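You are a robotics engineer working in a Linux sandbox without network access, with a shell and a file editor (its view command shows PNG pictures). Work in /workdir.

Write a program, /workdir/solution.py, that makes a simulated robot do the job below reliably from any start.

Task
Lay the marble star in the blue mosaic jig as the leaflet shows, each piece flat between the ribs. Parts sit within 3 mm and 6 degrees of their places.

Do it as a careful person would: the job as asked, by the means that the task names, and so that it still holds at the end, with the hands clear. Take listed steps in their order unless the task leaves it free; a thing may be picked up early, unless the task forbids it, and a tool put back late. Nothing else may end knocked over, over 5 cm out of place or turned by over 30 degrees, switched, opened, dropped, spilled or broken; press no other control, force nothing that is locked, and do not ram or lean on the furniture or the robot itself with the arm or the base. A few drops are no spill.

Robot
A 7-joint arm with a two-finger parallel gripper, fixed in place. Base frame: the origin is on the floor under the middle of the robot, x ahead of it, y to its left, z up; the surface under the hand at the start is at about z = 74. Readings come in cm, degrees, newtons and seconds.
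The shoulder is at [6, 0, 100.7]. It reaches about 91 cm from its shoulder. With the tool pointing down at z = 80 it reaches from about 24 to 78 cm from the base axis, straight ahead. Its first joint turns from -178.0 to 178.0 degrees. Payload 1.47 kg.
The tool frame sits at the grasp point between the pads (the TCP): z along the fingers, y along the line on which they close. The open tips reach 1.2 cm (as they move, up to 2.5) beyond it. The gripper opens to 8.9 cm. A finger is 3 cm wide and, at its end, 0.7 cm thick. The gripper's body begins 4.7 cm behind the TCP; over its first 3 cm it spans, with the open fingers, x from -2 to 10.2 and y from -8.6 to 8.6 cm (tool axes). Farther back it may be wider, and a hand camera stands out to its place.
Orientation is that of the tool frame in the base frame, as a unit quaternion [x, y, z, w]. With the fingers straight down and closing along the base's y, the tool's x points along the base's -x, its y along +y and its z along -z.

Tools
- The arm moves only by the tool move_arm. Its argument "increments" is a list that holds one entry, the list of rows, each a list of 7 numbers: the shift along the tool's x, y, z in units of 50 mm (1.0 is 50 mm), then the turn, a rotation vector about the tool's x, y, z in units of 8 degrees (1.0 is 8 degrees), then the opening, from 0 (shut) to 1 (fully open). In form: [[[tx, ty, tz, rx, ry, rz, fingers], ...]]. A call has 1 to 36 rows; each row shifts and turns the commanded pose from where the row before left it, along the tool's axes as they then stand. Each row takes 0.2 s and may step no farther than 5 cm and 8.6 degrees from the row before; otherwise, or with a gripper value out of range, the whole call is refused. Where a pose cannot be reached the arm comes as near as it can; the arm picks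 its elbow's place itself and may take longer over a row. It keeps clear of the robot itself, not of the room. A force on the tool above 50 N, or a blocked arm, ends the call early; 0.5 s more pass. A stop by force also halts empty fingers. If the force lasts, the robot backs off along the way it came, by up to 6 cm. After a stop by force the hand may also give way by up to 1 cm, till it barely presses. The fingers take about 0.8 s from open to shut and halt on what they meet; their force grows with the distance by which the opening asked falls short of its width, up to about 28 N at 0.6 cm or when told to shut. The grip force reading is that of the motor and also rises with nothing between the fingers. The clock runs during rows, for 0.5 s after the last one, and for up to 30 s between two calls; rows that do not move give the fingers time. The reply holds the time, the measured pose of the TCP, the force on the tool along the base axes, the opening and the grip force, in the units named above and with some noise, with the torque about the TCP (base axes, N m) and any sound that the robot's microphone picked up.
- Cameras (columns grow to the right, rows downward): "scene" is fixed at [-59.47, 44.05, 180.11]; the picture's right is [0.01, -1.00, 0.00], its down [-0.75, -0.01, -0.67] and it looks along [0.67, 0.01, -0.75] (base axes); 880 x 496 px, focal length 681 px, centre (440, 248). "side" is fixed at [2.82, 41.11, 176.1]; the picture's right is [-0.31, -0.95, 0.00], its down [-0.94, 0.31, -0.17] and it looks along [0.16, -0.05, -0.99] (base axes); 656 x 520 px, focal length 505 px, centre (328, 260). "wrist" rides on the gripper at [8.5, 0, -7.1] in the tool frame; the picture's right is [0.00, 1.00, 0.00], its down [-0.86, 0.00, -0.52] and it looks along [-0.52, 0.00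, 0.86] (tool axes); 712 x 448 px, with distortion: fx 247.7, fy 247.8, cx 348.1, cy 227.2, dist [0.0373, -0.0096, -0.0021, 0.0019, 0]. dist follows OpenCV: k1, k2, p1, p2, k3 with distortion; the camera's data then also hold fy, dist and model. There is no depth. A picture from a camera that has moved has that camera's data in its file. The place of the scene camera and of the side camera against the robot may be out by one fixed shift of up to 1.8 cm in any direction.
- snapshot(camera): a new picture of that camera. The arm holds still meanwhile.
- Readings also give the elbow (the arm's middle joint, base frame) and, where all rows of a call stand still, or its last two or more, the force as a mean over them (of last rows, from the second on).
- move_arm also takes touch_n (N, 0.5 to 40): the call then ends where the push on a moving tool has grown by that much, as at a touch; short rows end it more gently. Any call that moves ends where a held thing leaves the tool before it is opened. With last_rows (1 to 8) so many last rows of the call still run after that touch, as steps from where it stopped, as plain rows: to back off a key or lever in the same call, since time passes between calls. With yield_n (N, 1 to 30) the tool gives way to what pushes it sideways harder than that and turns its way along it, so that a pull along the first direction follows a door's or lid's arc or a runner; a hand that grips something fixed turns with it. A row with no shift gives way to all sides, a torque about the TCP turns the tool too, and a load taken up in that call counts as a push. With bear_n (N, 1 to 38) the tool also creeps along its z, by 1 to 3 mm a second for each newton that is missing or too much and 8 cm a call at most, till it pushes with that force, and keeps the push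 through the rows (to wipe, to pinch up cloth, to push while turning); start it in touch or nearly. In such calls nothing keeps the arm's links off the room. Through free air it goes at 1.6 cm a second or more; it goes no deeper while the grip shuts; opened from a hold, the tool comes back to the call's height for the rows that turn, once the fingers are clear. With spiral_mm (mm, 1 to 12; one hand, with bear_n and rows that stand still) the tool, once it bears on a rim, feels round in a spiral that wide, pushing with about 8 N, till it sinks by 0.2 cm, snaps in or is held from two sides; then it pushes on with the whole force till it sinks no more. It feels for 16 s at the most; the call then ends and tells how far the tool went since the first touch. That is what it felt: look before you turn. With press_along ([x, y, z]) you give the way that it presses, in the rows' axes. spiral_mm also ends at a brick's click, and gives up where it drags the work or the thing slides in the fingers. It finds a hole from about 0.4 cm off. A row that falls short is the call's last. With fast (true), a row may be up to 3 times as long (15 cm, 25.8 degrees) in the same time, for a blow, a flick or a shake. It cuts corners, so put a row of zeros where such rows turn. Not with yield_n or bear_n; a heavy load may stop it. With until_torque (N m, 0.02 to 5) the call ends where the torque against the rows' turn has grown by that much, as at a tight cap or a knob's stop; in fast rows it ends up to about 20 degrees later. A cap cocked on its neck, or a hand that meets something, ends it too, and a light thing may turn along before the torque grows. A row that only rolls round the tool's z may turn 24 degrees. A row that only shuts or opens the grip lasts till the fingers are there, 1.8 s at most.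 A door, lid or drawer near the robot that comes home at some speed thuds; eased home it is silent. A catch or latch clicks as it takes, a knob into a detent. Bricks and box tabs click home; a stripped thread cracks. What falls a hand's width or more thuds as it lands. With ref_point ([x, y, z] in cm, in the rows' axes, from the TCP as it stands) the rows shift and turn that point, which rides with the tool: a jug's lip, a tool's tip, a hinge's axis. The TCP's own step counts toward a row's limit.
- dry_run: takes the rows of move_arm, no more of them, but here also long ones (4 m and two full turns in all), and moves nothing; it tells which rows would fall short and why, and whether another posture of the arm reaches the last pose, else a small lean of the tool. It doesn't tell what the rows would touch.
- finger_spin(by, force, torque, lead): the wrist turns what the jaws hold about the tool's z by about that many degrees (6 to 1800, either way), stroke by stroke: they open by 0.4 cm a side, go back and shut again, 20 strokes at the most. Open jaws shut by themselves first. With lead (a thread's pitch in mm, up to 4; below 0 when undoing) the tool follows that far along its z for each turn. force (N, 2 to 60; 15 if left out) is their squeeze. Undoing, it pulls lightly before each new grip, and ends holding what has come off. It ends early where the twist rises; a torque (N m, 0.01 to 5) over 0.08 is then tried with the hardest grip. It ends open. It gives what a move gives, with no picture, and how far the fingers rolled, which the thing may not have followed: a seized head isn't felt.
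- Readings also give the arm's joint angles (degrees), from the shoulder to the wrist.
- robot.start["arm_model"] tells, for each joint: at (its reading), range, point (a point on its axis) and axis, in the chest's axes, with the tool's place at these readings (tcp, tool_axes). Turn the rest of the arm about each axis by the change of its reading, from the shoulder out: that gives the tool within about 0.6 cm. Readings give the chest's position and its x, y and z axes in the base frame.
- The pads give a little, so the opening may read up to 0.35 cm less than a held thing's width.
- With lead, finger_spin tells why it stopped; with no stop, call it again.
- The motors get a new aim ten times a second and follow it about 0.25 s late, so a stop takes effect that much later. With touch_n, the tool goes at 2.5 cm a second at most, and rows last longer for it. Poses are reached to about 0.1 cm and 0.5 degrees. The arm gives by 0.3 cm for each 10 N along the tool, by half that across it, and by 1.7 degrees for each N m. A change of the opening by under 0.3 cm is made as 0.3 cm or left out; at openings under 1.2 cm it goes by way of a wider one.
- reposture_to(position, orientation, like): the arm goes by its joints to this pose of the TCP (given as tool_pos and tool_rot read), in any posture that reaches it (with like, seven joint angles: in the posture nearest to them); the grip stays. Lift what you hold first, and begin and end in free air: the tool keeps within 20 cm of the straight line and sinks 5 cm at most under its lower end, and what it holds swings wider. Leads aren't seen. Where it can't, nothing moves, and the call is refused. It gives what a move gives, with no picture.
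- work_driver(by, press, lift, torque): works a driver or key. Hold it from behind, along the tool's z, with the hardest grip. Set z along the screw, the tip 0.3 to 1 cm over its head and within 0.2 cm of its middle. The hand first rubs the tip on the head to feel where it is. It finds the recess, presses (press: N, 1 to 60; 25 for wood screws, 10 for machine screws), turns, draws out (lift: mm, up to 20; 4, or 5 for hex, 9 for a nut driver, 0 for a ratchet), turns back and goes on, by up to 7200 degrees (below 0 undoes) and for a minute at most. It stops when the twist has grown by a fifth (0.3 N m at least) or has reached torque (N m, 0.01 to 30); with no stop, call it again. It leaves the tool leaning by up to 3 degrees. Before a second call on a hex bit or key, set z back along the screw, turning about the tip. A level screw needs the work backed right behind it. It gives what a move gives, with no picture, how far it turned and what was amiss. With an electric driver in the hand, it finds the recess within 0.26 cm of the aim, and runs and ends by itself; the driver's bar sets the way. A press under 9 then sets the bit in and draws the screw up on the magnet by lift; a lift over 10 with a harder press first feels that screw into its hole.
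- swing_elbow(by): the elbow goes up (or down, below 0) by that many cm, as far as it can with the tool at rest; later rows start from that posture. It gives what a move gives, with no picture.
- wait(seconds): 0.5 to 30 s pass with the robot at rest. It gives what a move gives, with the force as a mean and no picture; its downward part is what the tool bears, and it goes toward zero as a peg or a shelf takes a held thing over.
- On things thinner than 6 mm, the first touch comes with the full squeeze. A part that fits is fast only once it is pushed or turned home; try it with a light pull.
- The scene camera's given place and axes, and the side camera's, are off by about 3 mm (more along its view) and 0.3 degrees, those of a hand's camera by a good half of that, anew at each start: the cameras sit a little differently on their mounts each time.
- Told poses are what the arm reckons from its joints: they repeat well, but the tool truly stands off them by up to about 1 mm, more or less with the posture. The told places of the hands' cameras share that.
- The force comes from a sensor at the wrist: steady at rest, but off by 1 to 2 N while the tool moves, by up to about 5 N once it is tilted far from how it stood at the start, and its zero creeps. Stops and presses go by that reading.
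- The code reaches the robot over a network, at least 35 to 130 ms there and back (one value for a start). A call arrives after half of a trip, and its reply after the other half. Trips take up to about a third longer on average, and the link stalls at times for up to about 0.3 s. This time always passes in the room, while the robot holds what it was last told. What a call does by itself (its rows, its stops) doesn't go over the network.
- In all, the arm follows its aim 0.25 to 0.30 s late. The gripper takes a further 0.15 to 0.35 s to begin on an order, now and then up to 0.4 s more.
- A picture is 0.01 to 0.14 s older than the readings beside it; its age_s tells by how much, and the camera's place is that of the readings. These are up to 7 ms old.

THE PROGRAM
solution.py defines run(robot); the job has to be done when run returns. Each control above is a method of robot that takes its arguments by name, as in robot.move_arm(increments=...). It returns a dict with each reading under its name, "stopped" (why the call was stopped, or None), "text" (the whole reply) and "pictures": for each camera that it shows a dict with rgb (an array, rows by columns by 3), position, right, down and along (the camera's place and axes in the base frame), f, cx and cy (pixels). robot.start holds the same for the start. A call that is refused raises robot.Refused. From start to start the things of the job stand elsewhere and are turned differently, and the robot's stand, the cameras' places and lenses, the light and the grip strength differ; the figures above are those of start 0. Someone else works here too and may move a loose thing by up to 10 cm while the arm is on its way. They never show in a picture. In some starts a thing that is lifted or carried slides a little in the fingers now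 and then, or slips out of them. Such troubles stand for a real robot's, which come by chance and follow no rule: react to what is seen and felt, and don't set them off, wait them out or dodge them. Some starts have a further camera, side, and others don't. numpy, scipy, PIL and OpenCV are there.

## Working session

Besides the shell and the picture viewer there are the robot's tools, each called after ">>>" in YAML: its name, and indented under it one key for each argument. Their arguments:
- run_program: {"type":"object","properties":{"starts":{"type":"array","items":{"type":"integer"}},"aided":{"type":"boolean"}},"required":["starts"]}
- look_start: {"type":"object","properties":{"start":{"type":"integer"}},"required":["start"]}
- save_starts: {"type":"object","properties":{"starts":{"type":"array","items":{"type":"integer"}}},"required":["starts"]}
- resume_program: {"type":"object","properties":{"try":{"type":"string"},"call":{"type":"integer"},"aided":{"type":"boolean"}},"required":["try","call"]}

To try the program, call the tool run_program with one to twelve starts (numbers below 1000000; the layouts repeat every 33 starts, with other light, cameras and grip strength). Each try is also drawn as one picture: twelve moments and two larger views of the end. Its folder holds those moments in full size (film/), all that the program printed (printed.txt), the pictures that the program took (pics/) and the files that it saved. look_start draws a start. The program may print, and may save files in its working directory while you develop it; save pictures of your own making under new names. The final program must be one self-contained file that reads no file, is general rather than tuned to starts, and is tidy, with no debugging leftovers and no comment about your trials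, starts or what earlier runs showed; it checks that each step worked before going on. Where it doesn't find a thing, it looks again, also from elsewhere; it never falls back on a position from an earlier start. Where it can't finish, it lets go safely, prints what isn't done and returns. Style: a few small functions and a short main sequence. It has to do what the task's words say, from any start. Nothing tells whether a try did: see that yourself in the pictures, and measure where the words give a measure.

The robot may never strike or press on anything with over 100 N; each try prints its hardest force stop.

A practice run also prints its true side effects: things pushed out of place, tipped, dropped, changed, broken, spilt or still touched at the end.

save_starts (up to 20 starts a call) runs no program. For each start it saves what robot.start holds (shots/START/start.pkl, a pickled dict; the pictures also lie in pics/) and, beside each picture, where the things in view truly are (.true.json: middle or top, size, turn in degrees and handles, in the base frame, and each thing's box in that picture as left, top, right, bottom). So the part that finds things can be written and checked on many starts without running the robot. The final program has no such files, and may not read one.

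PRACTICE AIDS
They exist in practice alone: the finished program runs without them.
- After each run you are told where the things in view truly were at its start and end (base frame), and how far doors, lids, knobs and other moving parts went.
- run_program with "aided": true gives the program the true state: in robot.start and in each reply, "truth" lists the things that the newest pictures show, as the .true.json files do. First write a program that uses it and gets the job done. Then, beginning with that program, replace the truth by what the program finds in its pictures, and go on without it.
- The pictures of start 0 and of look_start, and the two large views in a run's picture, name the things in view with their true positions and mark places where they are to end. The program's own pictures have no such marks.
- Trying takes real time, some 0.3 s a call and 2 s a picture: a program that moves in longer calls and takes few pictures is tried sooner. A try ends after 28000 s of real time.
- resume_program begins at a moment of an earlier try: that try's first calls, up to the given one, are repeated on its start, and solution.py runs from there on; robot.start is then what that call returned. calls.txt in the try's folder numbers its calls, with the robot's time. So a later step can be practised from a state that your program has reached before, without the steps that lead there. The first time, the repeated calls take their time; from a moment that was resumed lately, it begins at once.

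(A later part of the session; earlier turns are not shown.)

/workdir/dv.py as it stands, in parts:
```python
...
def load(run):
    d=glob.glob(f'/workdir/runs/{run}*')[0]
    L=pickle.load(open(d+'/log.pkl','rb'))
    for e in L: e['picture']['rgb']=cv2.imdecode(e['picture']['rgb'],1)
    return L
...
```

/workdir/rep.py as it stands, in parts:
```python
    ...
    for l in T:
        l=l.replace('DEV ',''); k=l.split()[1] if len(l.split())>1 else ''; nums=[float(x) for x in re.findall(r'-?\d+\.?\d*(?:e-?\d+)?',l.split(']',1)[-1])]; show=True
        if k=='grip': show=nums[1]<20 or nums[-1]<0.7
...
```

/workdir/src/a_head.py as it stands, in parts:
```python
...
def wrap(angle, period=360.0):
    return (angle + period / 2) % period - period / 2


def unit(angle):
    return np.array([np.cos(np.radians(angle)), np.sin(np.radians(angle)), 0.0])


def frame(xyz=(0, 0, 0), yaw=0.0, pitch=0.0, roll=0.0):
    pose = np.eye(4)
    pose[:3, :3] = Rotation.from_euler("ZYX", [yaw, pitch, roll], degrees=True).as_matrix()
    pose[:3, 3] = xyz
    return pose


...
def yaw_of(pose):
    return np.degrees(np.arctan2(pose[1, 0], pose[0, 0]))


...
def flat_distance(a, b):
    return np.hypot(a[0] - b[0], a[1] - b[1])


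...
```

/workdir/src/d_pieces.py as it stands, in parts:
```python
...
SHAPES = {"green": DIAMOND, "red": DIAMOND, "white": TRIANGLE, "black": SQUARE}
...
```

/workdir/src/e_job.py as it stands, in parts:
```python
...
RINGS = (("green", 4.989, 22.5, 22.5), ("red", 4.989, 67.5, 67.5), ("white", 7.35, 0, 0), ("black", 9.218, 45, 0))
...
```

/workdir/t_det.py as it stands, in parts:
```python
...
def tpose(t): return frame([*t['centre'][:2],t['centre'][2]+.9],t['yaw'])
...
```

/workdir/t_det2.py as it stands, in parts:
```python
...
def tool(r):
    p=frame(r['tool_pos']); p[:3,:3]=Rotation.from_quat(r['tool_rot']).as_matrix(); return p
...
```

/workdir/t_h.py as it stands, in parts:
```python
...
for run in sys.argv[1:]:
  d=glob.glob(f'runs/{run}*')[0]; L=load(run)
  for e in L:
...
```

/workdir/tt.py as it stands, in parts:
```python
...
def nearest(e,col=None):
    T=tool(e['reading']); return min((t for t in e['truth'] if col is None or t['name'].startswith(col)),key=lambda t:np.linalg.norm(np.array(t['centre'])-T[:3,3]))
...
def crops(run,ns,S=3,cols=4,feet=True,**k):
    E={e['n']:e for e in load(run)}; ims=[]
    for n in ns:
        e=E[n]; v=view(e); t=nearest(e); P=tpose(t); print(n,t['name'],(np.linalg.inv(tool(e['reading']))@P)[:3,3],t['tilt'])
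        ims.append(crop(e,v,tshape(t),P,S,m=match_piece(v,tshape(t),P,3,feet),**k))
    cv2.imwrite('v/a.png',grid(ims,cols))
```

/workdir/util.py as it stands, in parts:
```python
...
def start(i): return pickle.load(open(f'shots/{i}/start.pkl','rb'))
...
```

```bash
cd /workdir && python - <<'EOF'
import re
for l in open('runs/008_start31/out.txt'):
    n=int(l[1:l.index(']')])
    if 88<=n<=185 or 235<=n<=325: print(re.sub(r'\s+',' ',l.replace('array','').replace('DEV ',''))[:170])
EOF
sed -n '/^\(9[5-9]\|10[0-9]\|11[0-9]\|12[0-9]\) /p' runs/008_start31/moves.txt | sed 's/\[ *-\?[0-9]\+\( \+-\?[0-9]\+\)\{6\}\]//' | cut -c1-150
```

```text
[90] sight [ 0. -0.05 0.24] tilt 0.3 [0.99 0.99 0.92 nan] jig [ 0.01 -0. 0. ] 0.04 0.31 
[92] lower [ 0.03 -0. -0. ] None 
[96] feel red -0.02 
[98] examine red [22.5 67.05 75.8 ] (([22.53, 66.94, 75.8 ]), 49.9, 0, 0.9) 
[101] grip 3.38 18.7 [0.5, -0.2, 0.0] depth 0.81 
[102] check [0.01 0.01 1.63] -0.04 [1. 0.99 nan 0.87] 
[105] sight [-0.03 0.03 -0.09] tilt 0.6 [0.98 0.94 nan 0.9 ] jig [-0.02 0.01 0. ] -0.02 0.33 
[107] lower [ 0.05 0. -0.02] None 
[111] feel red 0.26 
[121] feel red 0.24 
[131] feel red 0.24 
[131] stray [37.22 54.93 79.28] 
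[135] examine red [37.22 54.93 76.4 ] (([37.51, 55.2 , 76.94]), 20.8, 6, 0.76) 
[137] feel red 0.28 
[147] feel red 0.25 
[157] feel red 0.26 
[161] grip 2.66 1.8 [0.4, -1.8, 2.0] depth 0.27 
[161] take failed 
[167] examine red [37.51 55.2 76.94] (([37.28, 54.97, 76.59]), 21.6, 1, 0.93) 
[169] feel red -0.03 
[171] examine red [17.12 44.75 75.8 ] (([17.15, 44.63, 75.8 ]), 104.5, 0, 0.92) 
[174] grip 3.38 18.6 [0.1, -0.4, 0.0] depth 0.83 
[175] check [-0.05 0.08 1.61] -0.02 [0.85 1. 0.98 0.97] 
[178] sight [0.03 0.05 0.04] tilt 0.5 [0.9 0.99 0.92 0.98] jig [ 0.01 -0.01 0. ] 0.01 0.38 
[180] lower [0.01 0.05 0.02] None 
[184] feel red -0.02 
[236] lower [-0.01 -0. 0.04] None 
[240] feel white -0.03 
[242] examine white [32.55 79.93 75.8 ] (([32.44, 79.9 , 75.8 ]), -37.0, 0, 0.66) 
[242] rake [34.18 83.4 77.28 0. 55. ] [28.63 75.08 77.28 0. 55. ] 1.0725559562708975 1.0725559562708975 
[248] examine white [26.9 71.58 75.8 ] (([28.03, 73.79, 75.8 ]), -60.4, 0, 0.61) 
[248] rake [29.24 76.38 77.51 0. 25. ] [26.33 66.81 77.51 0. 25. ] 5.090236089604584 5.090236089604584 
[254] examine white [25.12 64.22 75.8 ] (([26.06, 64.91, 75.8 ]), -62.1, 0, 0.84) 
[258] grip 3.31 18.7 [0.2, 0.0, -0.1] depth 0.67 
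[259] check [-0.07 -0.02 1.78] -0.05 [0.99 nan 0.93] 
[262] sight [ 0.01 -0.08 -0.08] tilt 0.3 [0.98 nan 0.96] jig [-0. -0.03 -0. ] -0.04 0.14 
[264] lower [-0.04 0.01 -0.02] None 
[268] feel white -0.02 
[270] examine white [36.88 19.45 75.8 ] (([36.91, 19.32, 75.8 ]), -55.8, 0, 0.92) 
[273] grip 3.31 19.0 [0.2, -0.1, -0.4] depth 0.8 
[274] check [-0.04 0.03 1.65] -0.04 [0.99 nan 0.93] 
[277] sight [-0. -0.03 -0.2 ] tilt 0.3 [0.97 nan 0.91] jig [-0.02 -0.01 0. ] -0.01 0.2 
[282] stray [26.1 65.06 80. ] 
[287] examine white [26.1 65.06 76.4 ] (([26.05, 64.99, 75.84]), -61.2, 2, 0.95) 
[290] grip 3.31 18.6 [0.1, -0.1, -0.3] depth 0.93 
[291] check [0.05 0.02 1.51] 0.03 [0.88 nan 1. ] 
[293] stray [27.23 59.06 80.74] 
[297] examine white [27.23 59.06 76.4 ] (([26.49, 59.56, 77.12]), 167.0, 3, 0.95) 
[301] grip 3.35 18.7 [1.4, -0.2, 2.3] depth 0.54 
[306] stray [26.15 65.03 80.36] 
[310] examine white [26.15 65.03 76.4 ] (([26.02, 65.03, 75.88]), 117.5, 2, 0.96) 
[313] grip 3.31 18.7 [0.1, -0.1, -0.6] depth 0.93 
[314] check [-0. 0. 1.52] 0.01 [0.9 nan 0.99] 
[317] sight [ 0.01 0.03 -0.03] tilt 0.4 [0.98 nan 0.99] jig [-0.02 0.02 0. ] -0.06 0.2 
[319] lower [ 0. -0.01 -0.02] None 
[323] feel white -0.02 
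[325] examine black [55.95 44.82 75.8 ] (([55.96, 44.71, 75.8 ]), 78.6, 0, 0.9) 
95 bring/settle/feel/travel 163.9 [34.48, 48.35, 81.52] w0.0 g17.0 F[0.2, 0.0, 0.0]   
96 bring/settle/feel/sink 167.0 [34.51, 48.41, 79.02] w0.0 g17.4 F[0.1, -0.3, 0.1]  stopped in row 13: the force on the tool changed by as much as was
97 examine/travel 171.0 [22.52, 67.08, 83.52] w8.89 g0.0 F[0.0, -0.1, -0.3]   
99 take/travel 173.1 [22.51, 67.02, 80.9] w4.79 g0.1 F[-0.1, -0.4, -0.1]   
100 take/sink 176.1 [22.5, 67.03, 77.43] w4.79 g0.1 F[0.1, -0.1, -0.1]   
101 take/grip 178.0 [22.55, 67.0, 77.44] w3.38 g18.7 F[0.5, -0.2, 0.0]   
103 bring/carry 179.4 [22.53, 66.97, 80.92] w3.38 g18.9 F[0.0, -0.2, -1.2]   
104 bring/carry/travel 182.0 [37.25, 54.91, 80.95] w3.38 g19.0 F[0.2, -0.2, -0.9]   
106 bring/lower 183.2 [37.22, 54.94, 80.96] w3.38 g19.0 F[0.2, -0.2, -0.9]   
107 bring/lower/sink 185.3 [37.22, 54.93, 79.1] w3.38 g18.9 F[0.3, -0.2, -1.0]   
108 bring/let_go 187.1 [37.22, 54.93, 79.12] w4.03 g0.0 F[0.3, -0.1, -0.2]   
109 bring/let_go 188.2 [37.19, 54.94, 81.6] w4.03 g0.2 F[0.2, -0.2, -0.3]   
110 bring/settle/feel/travel 190.8 [37.19, 54.86, 81.59] w0.0 g16.8 F[0.2, -0.2, -0.1]   
111 bring/settle/feel/sink 193.5 [37.23, 54.96, 79.3] w0.0 g17.0 F[0.2, -0.4, 0.4]  stopped in row 11: the force on the tool changed by as much as was
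112 bring/settle/square_up/travel 195.1 [37.11, 54.84, 81.58] w5.0 g0.1 F[0.2, -0.1, 0.0]   
113 bring/settle/square_up/sink 197.7 [37.1, 54.85, 79.14] w5.0 g0.2 F[0.3, -0.3, 0.1]   
114 bring/settle/square_up/grip 199.1 [37.15, 54.86, 79.05] w3.49 g0.0 F[0.3, 0.0, -0.2]   
115 bring/settle/square_up/grip 200.9 [37.16, 54.86, 79.05] w4.39 g0.0 F[0.2, 0.0, -0.2]   
116 bring/settle/square_up/travel 203.2 [37.2, 54.87, 81.61] w5.0 g0.1 F[0.1, -0.2, 0.1]   
117 bring/settle/square_up/sink 205.8 [37.19, 54.88, 79.08] w5.0 g0.1 F[0.3, 0.1, -0.1]   
118 bring/settle/square_up/grip 207.2 [37.15, 54.9, 79.1] w3.49 g0.0 F[0.2, -0.3, 0.0]   
119 bring/settle/square_up/grip 209.0 [37.15, 54.89, 79.1] w4.39 g0.1 F[0.2, -0.2, 0.1]   
120 bring/settle/feel/travel 211.0 [37.12, 54.92, 81.51] w0.0 g17.4 F[0.3, -0.2, -0.2]   
121 bring/settle/feel/sink 213.6 [37.17, 54.9, 79.28] w0.0 g17.6 F[0.2, -0.3, 0.7]  stopped in row 10: the force on the tool changed by as much as was
122 bring/settle/square_up/travel 215.2 [37.2, 54.86, 81.61] w5.0 g0.1 F[0.2, -0.2, -0.1]   
123 bring/settle/square_up/sink 217.8 [37.11, 54.91, 79.12] w5.0 g0.1 F[0.4, -0.2, 0.0]   
124 bring/settle/square_up/grip 219.6 [37.11, 54.91, 79.12] w3.53 g0.0 F[0.4, -0.2, 0.0]   
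125 bring/settle/square_up/grip 221.4 [37.11, 54.91, 79.12] w4.39 g0.1 F[0.5, -0.2, 0.1]   
126 bring/settle/square_up/travel 223.8 [37.14, 54.94, 81.62] w5.0 g0.1 F[0.1, -0.1, -0.2]   
127 bring/settle/square_up/sink 226.3 [37.17, 54.9, 79.07] w5.0 g0.1 F[0.4, -0.2, 0.0]   
128 bring/settle/square_up/grip 227.7 [37.17, 54.9, 79.07] w3.53 g0.0 F[0.0, -0.1, -0.1]   
129 bring/settle/square_up/grip 229.5 [37.17, 54.9, 79.07] w4.39 g0.0 F[0.0, -0.1, 0.0]   
```

```bash
cd /workdir && cat t_det2.py | head -30; python - <<'EOF'
from tt import *
L=load('008_start31')
for e in L:
    if 95<e['n']<200 or 235<e['n']<325:
        t=nearest(e); T=tool(e['reading']); P=tpose(t)
        print(e['n'],e['tag'],t['name'],t['centre'],t['yaw'],t['tilt'],(np.linalg.inv(T)@P)[:3,3])
print(L[-1]['job']['jig'][:3,3],yaw_of(L[-1]['job']['jig'])); print([t for t in L[-1]['truth'] if 'jig' in t['name']])
EOF
```

```text
from t_det import *
PAL=np.uint8([(90,170,220),(255,100,0),(0,160,0),(0,0,255),(255,255,255),(140,140,140),(0,0,0),(255,0,255),(60,60,0)])
def tool(r):
    p=frame(r['tool_pos']); p[:3,:3]=Rotation.from_quat(r['tool_rot']).as_matrix(); return p
def lab(v): return PAL[np.where(v.clear,v.labels,8)]
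def mask_on(im,v):
    cs=cv2.findContours(v.clear,cv2.RETR_LIST,1)[0]; cv2.drawContours(im,cs,-1,(0,255,255),1); return im
if __name__=='__main__':
    ims=[]
    for i in range(33):
        s=pickle.load(open(f'shots/{i}/start.pkl','rb')); T=json.load(open(f'shots/{i}/pics/000_scene.true.json'))['things']
        c=np.load(f'v/j{i}.npy')[:2,3]
        v=View(s['pictures']['wrist']); hide_hand(v,tool(s),8.88); t0=time.time()
        G=spot_pieces([v],list(SHAPES),c,40)
        im=s['pictures']['wrist']['rgb'][:,:,::-1].copy(); o=[]
        for p in G:
            d=min(flat_distance(t['centre'],p.place) for t in T if t['name'].startswith(p.colour))
            o.append((d<0.8,round(float(p.score),2),p.colour[0]))
            draw(im,v,p.shape,p.pose,(0,255,0) if d<.8 else (0,0,255))
        vis=sum(likeness(v,t['name'].split()[0],tpose(t)) is not None for t in T)
        print(i,round(time.time()-t0,1),vis,sum(a for a,*_ in o),sorted(b for a,*b in o if a)[:3],sorted(b for a,*b in o if not a)[-3:])
        if i in(3,5): ims+=[mask_on(im,v),lab(v)]
    cv2.imwrite('v/a.png',grid(ims,2))
98 examine red marble diamond [22.4, 66.9, 74.9] -131.0 0 [-0.17  0.1   7.72]
102 take/check_grip red marble diamond [22.4, 66.9, 74.9] -131.0 0 [-0.18  0.01  1.64]
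105 bring/lower/sight red marble diamond [37.1, 54.9, 78.4] -158.0 0 [-0.14  0.01  1.65]
133 examine red marble diamond [37.3, 55.0, 75.9] -161.0 6 [ 0.14 -0.02  7.31]
135 examine red marble diamond [37.3, 55.0, 75.9] -161.0 6 [0.05 0.16 8.3 ]
165 examine red marble diamond [37.2, 54.9, 75.7] -158.0 0 [-0.28  0.4   7.99]
167 examine red marble diamond [37.2, 54.9, 75.7] -158.0 0 [-0.26 -0.29  8.89]
171 examine red marble diamond [17.1, 44.6, 74.9] -75.0 0 [-0.03  0.04  7.6 ]
175 take/check_grip red marble diamond [17.2, 44.7, 74.9] -75.0 0 [0.   0.03 1.62]
178 bring/lower/sight red marble diamond [30.7, 57.6, 78.4] -68.0 0 [-0.06 -0.02  1.6 ]
186 examine red marble diamond [32.0, 28.8, 74.9] 38.0 0 [-0.19  0.    7.6 ]
193 examine red marble diamond [37.0, 32.6, 74.9] 39.0 0 [ 5.72 -2.33  7.67]
195 examine red marble diamond [37.0, 32.6, 74.9] 39.0 0 [1.24 6.08 8.63]
197 examine red marble diamond [37.0, 32.6, 74.9] 39.0 0 [0.02 0.02 7.61]
242 examine white marble triangle [32.4, 79.8, 74.9] -37.0 0 [-0.12 -0.09  9.86]
248 examine white marble triangle [28.0, 73.7, 74.9] -60.0 0 [ 2.25  0.46 10.76]
254 examine white marble triangle [26.0, 64.9, 74.9] -62.0 0 [ 1.1  -0.14  7.67]
259 take/check_grip white marble triangle [25.9, 64.9, 74.9] -62.0 0 [-0.19  0.    1.79]
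262 bring/lower/sight white marble triangle [27.3, 47.9, 78.3] -135.0 0 [-0.14 -0.04  1.81]
270 examine white marble triangle [36.8, 19.3, 74.9] -56.0 0 [-0.12  0.07  7.77]
274 take/check_grip white marble triangle [36.8, 19.3, 74.9] -56.0 0 [-0.15 -0.04  1.66]
277 bring/lower/sight white marble triangle [27.4, 58.3, 78.4] 135.0 0 [-0.08  0.02  1.61]
285 examine white marble triangle [26.0, 65.0, 74.9] -62.0 0 [0.13 0.05 8.15]
287 examine white marble triangle [26.0, 65.0, 74.9] -62.0 0 [-0.03 -0.14  9.2 ]
291 take/check_grip white marble triangle [26.0, 64.9, 74.9] -62.0 0 [ 0.12 -0.03  1.56]
295 examine white marble triangle [26.4, 59.5, 76.2] 168.0 0 [ 0.08 -0.95  7.01]
297 examine white marble triangle [26.4, 59.5, 76.2] 168.0 0 [1.01 0.18 7.96]
308 examine white marble triangle [26.0, 65.0, 74.9] 117.0 0 [-0.07 -0.01  8.3 ]
310 examine white marble triangle [26.0, 65.0, 74.9] 117.0 0 [-0.03 -0.12  9.34]
314 take/check_grip white marble triangle [25.9, 64.9, 74.9] 117.0 0 [-0.16 -0.05  1.61]
317 bring/lower/sight white marble triangle [27.2, 58.0, 78.3] 135.0 0 [-0.22  0.    1.64]
[32.56 53.   74.  ] -45.10096073979944
[]
```

```bash
cd /workdir && cat > t_f.py <<'EOF'
# placement errors in tool axes against the in-hand estimates
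from tt import *
import re
R=[]
for run in sys.argv[1:]:
  for d in sorted(glob.glob(f'runs/{run}*')):
    L=load(d[5:]); J=L[-1]['job']['jig']; fin={tuple(t['centre']):t for e in L[-2:] for t in e['truth'] if abs(t['centre'][2]-75.7)<.06}.values()
    cells=[(c,J@frame(yaw=q)@frame(r*unit(w),y)) for c,r,w,y in RINGS for q in(0,90,180,270)]
    out={int(l[1:l.index(']')]):[float(x) for x in re.findall(r'-?\d+\.?\d*(?:e-?\d+)?',l.split(']',1)[-1])] for l in open(d+'/out.txt') if 'sight' in l or 'check' in l}
    M={int(l.split()[0]):l for l in open(d+'/moves.txt')}
    rows=[]
    for i,e in enumerate(L):
        if 'sight' not in e['tag'] or 'check' not in L[i-1]['tag'] or 'lower/sink' not in M.get(e['n']+2,''): continue
        T=tool(e['reading']); t=nearest(e); col,C=min(cells,key=lambda c:flat_distance(c[1][:,3],T[:,3]))
        f=min(fin,key=lambda t:flat_distance(t['centre'],C[:,3])); 
        if flat_distance(f['centre'],C[:,3])>1: continue
        rel=np.array(eval(re.search(r'\[.*?\]',M[e['n']+2]).group(0)))
        a=np.array(t['centre'])+rel-T[:3,3]-C[:3,3]; b=np.array(f['centre'])-C[:3,3]; a[2]=b[2]=0
        ck,si=out[L[i-1]['n']],out[e['n']]
        rows.append((e['n'],col[0],T[:3,:3],a,b,ck[0]-ck[3],si[0],si[2],flat_distance(L[i-1]['reading']['tool_pos'],(6,0)),wrap(f['yaw']-yaw_of(C),SHAPES[col].period)))
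    m=np.mean([(r[3]+r[4])/2 for r in rows],0); print(d,m)
    for n,c,Rm,a,b,*x in rows:
        R.append([*(Rm.T@(a-m))[:2],*(Rm.T@(b-m))[:2],*x,'grwb'.index(c)])
        if os.environ.get('V'): print(n,c,np.array(R[-1]))
R=np.array(R); print('cols: release x y, final x y, check-along, sight x, sight z, r, yaw')
for k in range(4): print('grwb'[k],R[R[:,-1]==k].mean(0)[:-1],R[R[:,-1]==k].std(0)[:-1])
ok=abs(R[:,6])<.15; print(np.corrcoef(R[ok,:8].T)[[0,2]]); print('max',abs(R[:,:4]).max(0))
EOF
V=1 python t_f.py 008; python - <<'EOF'
from tt import *
crops('008_start31',[102,105,274,277],S=4,cols=2,half=(75,100))
EOF
```

```text
runs/008_start0 [-0.01 -0.01  0.  ]
30 g [-0.14 -0.09 -0.01 -0.05 -0.08  0.   -0.02 38.18  0.47  0.  ]
46 g [ 0.02 -0.07 -0.02 -0.04  0.05 -0.02  0.02 47.64 -0.53  0.  ]
61 g [-0.02 -0.04 -0.05  0.04 -0.07 -0.01  0.01 56.11  0.47  0.  ]
76 g [ 0.07 -0.07 -0.04  0.01 -0.06  0.03  0.08 40.76  0.47  0.  ]
91 r [-0.08  0.   -0.09 -0.03  0.01  0.01 -0.07 62.95  0.47  1.  ]
117 r [-0.06  0.   -0.05  0.04 -0.01  0.04 -0.05 59.21  0.47  1.  ]
132 r [-0.11 -0.05 -0.11  0.04  0.01  0.02 -0.05 32.73 -0.53  1.  ]
147 r [-0.08  0.01  0.06 -0.02  0.04 -0.01  0.03 30.06 -0.53  1.  ]
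162 w [-0.06 -0.02 -0.03 -0.12  0.1  -0.   -0.01 68.92 -0.03  2.  ]
177 w [ 0.08 -0.1   0.05 -0.11 -0.02  0.    0.04 51.92 -0.03  2.  ]
192 w [-0.01  0.    0.04 -0.03 -0.01 -0.01 -0.   33.43 -0.03  2.  ]
219 w [ 0.05  0.06  0.11  0.11 -0.03 -0.    0.12 68.35 -0.03  2.  ]
234 b [-0.01 -0.01  0.03 -0.01 -0.06 -0.01  0.03 63.14 -0.03  3.  ]
249 b [ 0.02 -0.   -0.03  0.03 -0.04 -0.02  0.03 42.43 -0.03  3.  ]
264 b [ 0.08  0.02 -0.02  0.05 -0.05 -0.02  0.04 57.44 -0.03  3.  ]
279 b [-0.01  0.03  0.02 -0.04 -0.02  0.   -0.01 55.42 -0.03  3.  ]
runs/008_start23 [-0.11 -0.04  0.  ]
30 g [-0.1  -0.01 -0.1  -0.02  0.04 -0.03 -0.02 37.77  0.36  0.  ]
46 g [ 0.05  0.07  0.06  0.04 -0.02  0.03  0.11 66.79  0.36  0.  ]
62 g [-0.19 -0.08 -0.07 -0.04  0.01 -0.02 -0.   44.85  0.36  0.  ]
113 g [ 0.16  0.04  0.07 -0.   -0.06  0.04  0.12 66.84 -0.64  0.  ]
129 r [-0.04 -0.06  0.05  0.12  0.    0.01  0.02 55.04  0.36  1.  ]
145 r [-0.16 -0.03 -0.08  0.1  -0.06 -0.03 -0.08 42.07  0.36  1.  ]
163 r [-0.03  0.06 -0.12  0.07  0.07 -0.01  0.05 38.08  0.36  1.  ]
414 w [ 0.26 -0.09  0.13 -0.01 -0.2   0.    0.09 54.67 -0.14  2.  ]
448 w [ 0.13  0.01 -0.06  0.07 -0.08  0.02  0.08 65.23 -0.14  2.  ]
464 w [ 0.07 -0.11  0.1  -0.09  0.1   0.    0.04 56.72 -0.14  2.  ]
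480 w [-0.19 -0.09  0.12  0.03 -0.01 -0.01 -0.1  33.59 -0.14  2.  ]
496 b [ 0.02  0.02 -0.01  0.03 -0.02  0.02  0.1  66.25 -0.14  3.  ]
512 b [ 0.07  0.05  0.02 -0.04 -0.05 -0.01  0.02 48.93 -0.14  3.  ]
528 b [ 0.03  0.03 -0.05 -0.04 -0.08  0.   -0.05 41.11 -0.14  3.  ]
544 b [ 0.    0.13  0.08 -0.1  -0.03 -0.01  0.01 49.85 -0.14  3.  ]
runs/008_start31 [-0.07 -0.03  0.  ]
30 g [-0.1  -0.04  0.02 -0.11 -0.02 -0.01 -0.06 51.28 -0.4   0.  ]
45 g [-0.11 -0.06 -0.06  0.03 -0.05  0.    0.02 66.81  0.6   0.  ]
60 g [-0.13 -0.04 -0.09 -0.05  0.02 -0.02 -0.02 39.48  0.6   0.  ]
75 g [ 0.05 -0.06  0.07  0.05 -0.11 -0.01 -0.05 51.94  1.6   0.  ]
90 r [-0.09 -0.01 -0.02 -0.04  0.07  0.    0.24 60.32 -0.4   1.  ]
105 r [-0.03 -0.05  0.1  -0.03  0.05 -0.03 -0.09 69.01 -0.4   1.  ]
178 r [-0.04 -0.05  0.14  0.02 -0.03  0.03  0.04 46.05 -0.4   1.  ]
204 r [ 0.01  0.03 -0.02  0.03 -0.07  0.02 -0.   45.15  0.6   1.  ]
219 w [-0.07  0.01  0.03  0.03 -0.03 -0.01  0.02 54.2   0.1   2.  ]
234 w [-0.08 -0.02 -0.03  0.06 -0.07  0.   -0.03 64.76  0.1   2.  ]
262 w [-0.1  -0.01 -0.   -0.03 -0.02  0.01 -0.08 68.02  0.1   2.  ]
317 w [-0.17  0.03  0.09 -0.09 -0.01  0.01 -0.03 67.96  0.1   2.  ]
342 b [ 0.03 -0.12  0.08  0.04 -0.05  0.03  0.1  66.96  0.1   3.  ]
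365 b [-0.   -0.05  0.03 -0.1  -0.02 -0.01 -0.03 67.89  0.1   3.  ]
380 b [ 0.12 -0.06  0.06  0.02 -0.06 -0.02 -0.03 46.43  0.1   3.  ]
416 b [ 0.06  0.07  0.01 -0.01 -0.02 -0.02  0.04 59.64  0.1   3.  ]
cols: release x y, final x y, check-along, sight x, sight z, r, yaw
g [-0.04 -0.04 -0.02 -0.01 -0.03 -0.    0.02 50.7   0.31] [ 0.1   0.05  0.06  0.05  0.05  0.02  0.06 10.81  0.58]
r [-0.07 -0.01 -0.01  0.03  0.01  0.    0.   49.15  0.03] [ 0.04  0.04  0.09  0.05  0.05  0.02  0.09 12.35  0.45]
w [-0.01 -0.03  0.05 -0.01 -0.02  0.    0.01 57.31 -0.02] [ 0.13  0.05  0.06  0.07  0.08  0.01  0.06 12.19  0.1 ]
b [ 0.03  0.01  0.02 -0.02 -0.04 -0.01  0.02 55.46 -0.02] [0.04 0.06 0.04 0.05 0.02 0.02 0.05 9.2  0.1 ]
[[ 1.    0.1   0.34  0.06 -0.41  0.21  0.63  0.24]
 [ 0.34 -0.1   1.   -0.13 -0.18  0.12  0.22  0.23]]
max [0.26 0.13 0.14 0.12]
102 red marble diamond [-0.18  0.01  1.64] 0
105 red marble diamond [-0.14  0.01  1.65] 0
274 white marble triangle [-0.15 -0.04  1.66] 0
277 white marble triangle [-0.08  0.02  1.61] 0
```

View /workdir/v/a.png

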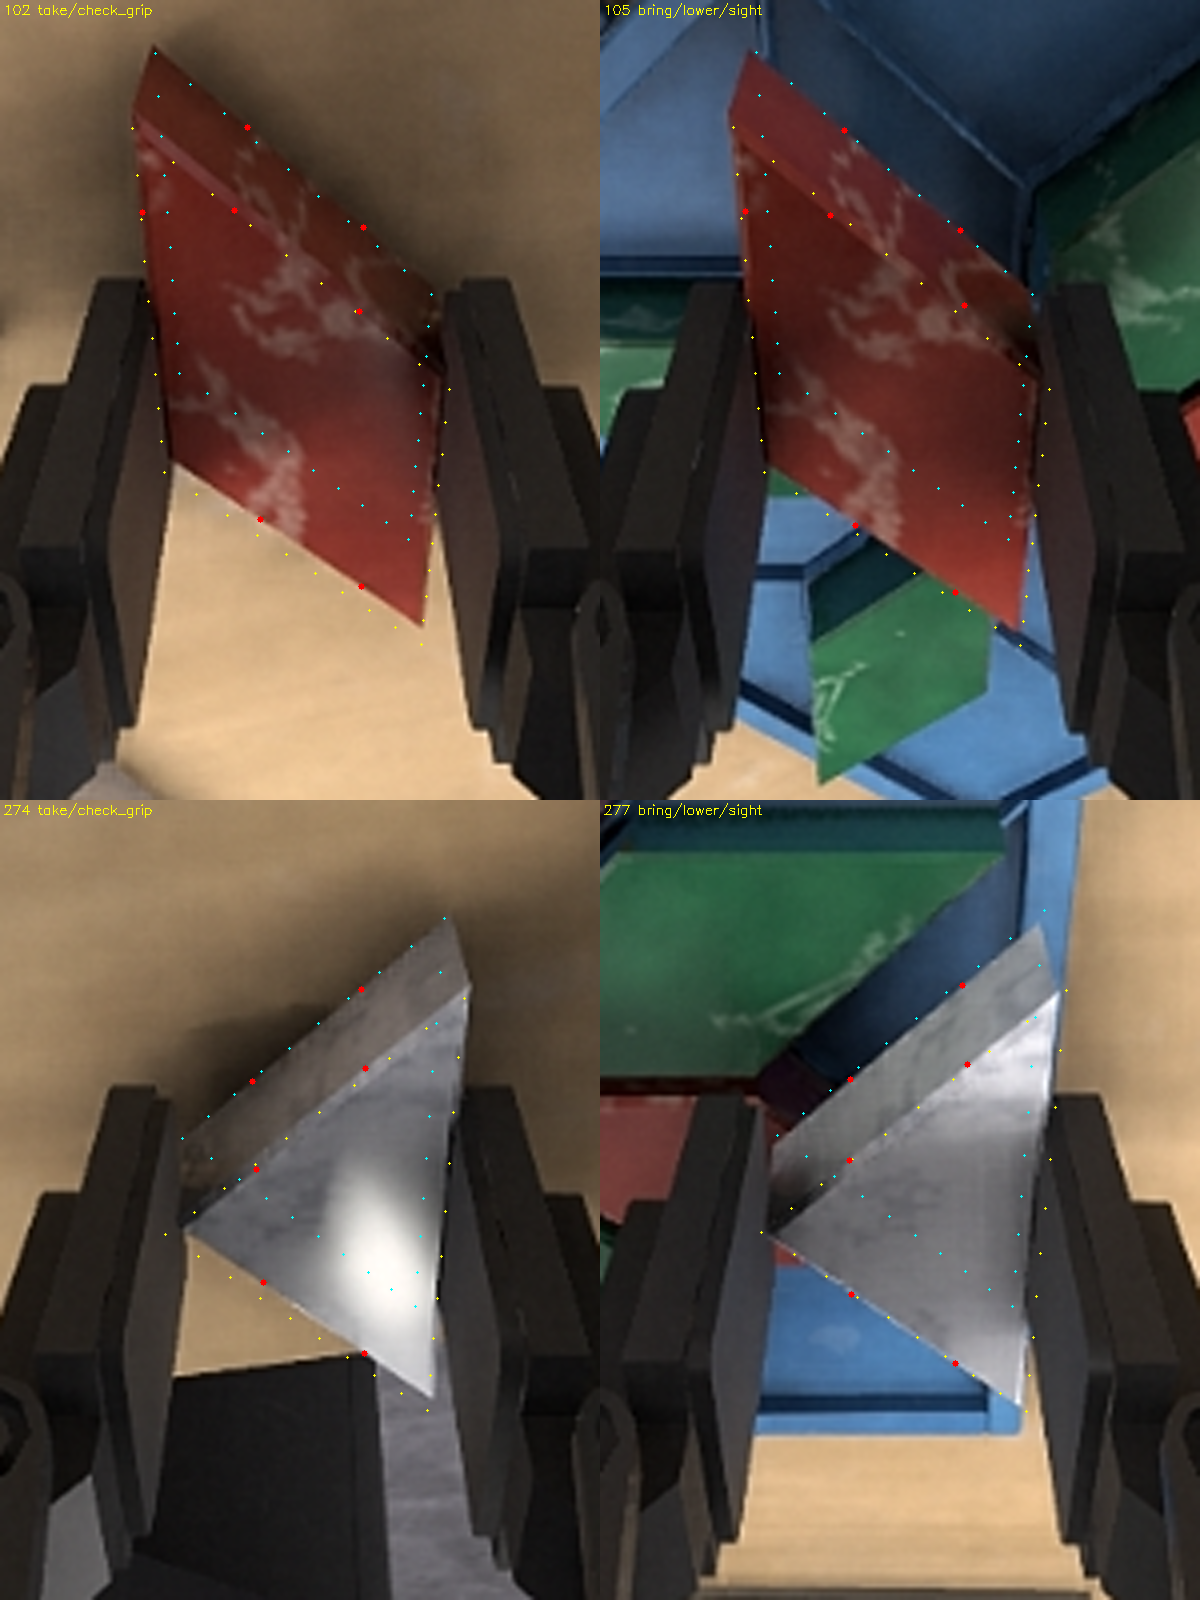

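```bash
cd /workdir && python - <<'EOF'
import pickle,json,numpy as np
from scipy.spatial.transform import Rotation as R
from scipy.optimize import least_squares
np.set_printoptions(precision=1,suppress=True)
print({t['name'] for t in json.load(open('shots/0/pics/000_scene.true.json'))['things']})
m=pickle.load(open('shots/0/start.pkl','rb'))['arm_model']
def fk(q):
    T=np.eye(4)
    for a,p,ax,x in zip(m['at'],m['point'],m['axis'],q):
        S=np.eye(4); S[:3,:3]=R.from_rotvec(np.array(ax)/np.linalg.norm(ax)*(x-a),degrees=True).as_matrix(); S[:3,3]=p-S[:3,:3]@p; T=T@S
    E=np.eye(4); E[:3,:3]=np.array(m['tool_axes']).T; E[:3,3]=m['tcp']; T=T@E; T[2,3]+=100.7; return T
def planar(T,q7):
    b=np.degrees(np.arctan2(T[1,3],T[0,3]-6))
    f=lambda x:np.r_[(fk(np.r_[x[:2],0,x[2:]])-T)[:3,3],30*(fk(np.r_[x[:2],0,x[2:]])-T)[:3,:3].ravel()]
    x=least_squares(f,[b,20,100,0,60,q7]).x; return np.r_[x[:2],0,x[2:]]
for q in ([77,45,-73,114,50,62,102],[54,43,-53,91,37,66,24],[30,16,-26,115,9,51,-142],[175,-36,-158,100,-17,47,-42],[99,-5,-41,146,-6,38,17],[102,20,-48,131,24,38,-8],[135,32,-137,136,31,52,-23]):
    q=np.array(q,float); T=fk(q); p=planar(T,q[6]); D=np.array([fk(q+(p-q)*t)[:3,3]-T[:3,3] for t in np.linspace(0,1,21)])
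    print(q,p,T[:3,3],'dev',D[np.linalg.norm(D,axis=1).argmax()],'min z',D[:,2].min().round(1))
EOF
grep -h "short\|stretch" runs/008_start31/moves.txt | cut -c1-330
```

```text
{'white marble triangle', 'black marble square', 'red marble diamond', 'green marble diamond'}
[ 77.  45. -73. 114.  50.  62. 102.] [ 14.1  17.4   0.  117.5   0.1  45.6 135.3] [55.3 12.4 83.6] dev [-3.6 -2.7 -6.8] min z -6.8
[ 54.  43. -53.  91.  37.  66.  24.] [14.2 30.3  0.  92.9  0.5 57.7 45.7] [63.6 14.7 86.3] dev [-1.3 -1.2 -3.4] min z -3.4
[  30.   16.  -26.  115.    9.   51. -142.] [   5.6   14.5    0.   115.1    0.1   50.5 -135.6] [57.   5.  87.2] dev [-0.1 -0.  -0.3] min z -0.3
[ 175.  -36. -158.  100.  -17.   47.  -42.] [ 14.   33.8   0.  100.5   0.5  45.5 -53.2] [62.6 14.2 79.2] dev [ 2.1 -0.1 36.3] min z 0.0
[ 99.  -5. -41. 146.  -6.  38.  17.] [ 58.3  -3.8   0.  146.1  -0.7  37.8  13. ] [26.  32.2 83.3] dev [0.1 0.1 0.2] min z -0.0
[102.  20. -48. 131.  24.  38.  -8.] [ 53.7  13.2   0.  131.9  -0.4  35.    9.7] [32.8 36.5 79.6] dev [-0.5 -0.7 -1.4] min z -1.4
[ 135.   32. -137.  136.   31.   52.  -23.] [  4.6 -22.7   0.  137.6   0.4  45.7   0.3] [ 49.1   3.6 101.7] dev [ -3.8  -0.8 -17.9] min z -17.9
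244 rake/sink 445.4 [34.15, 83.18, 78.27] w2.02 g0.0 F[0.1, -0.1, -0.3] [71 93  1 23 -1 10  0]  ['out of reach, approached as far as the arm can: row 7 (row 7: the arm is stretched; short by 0.6 cm and 0.0 degrees)']
```

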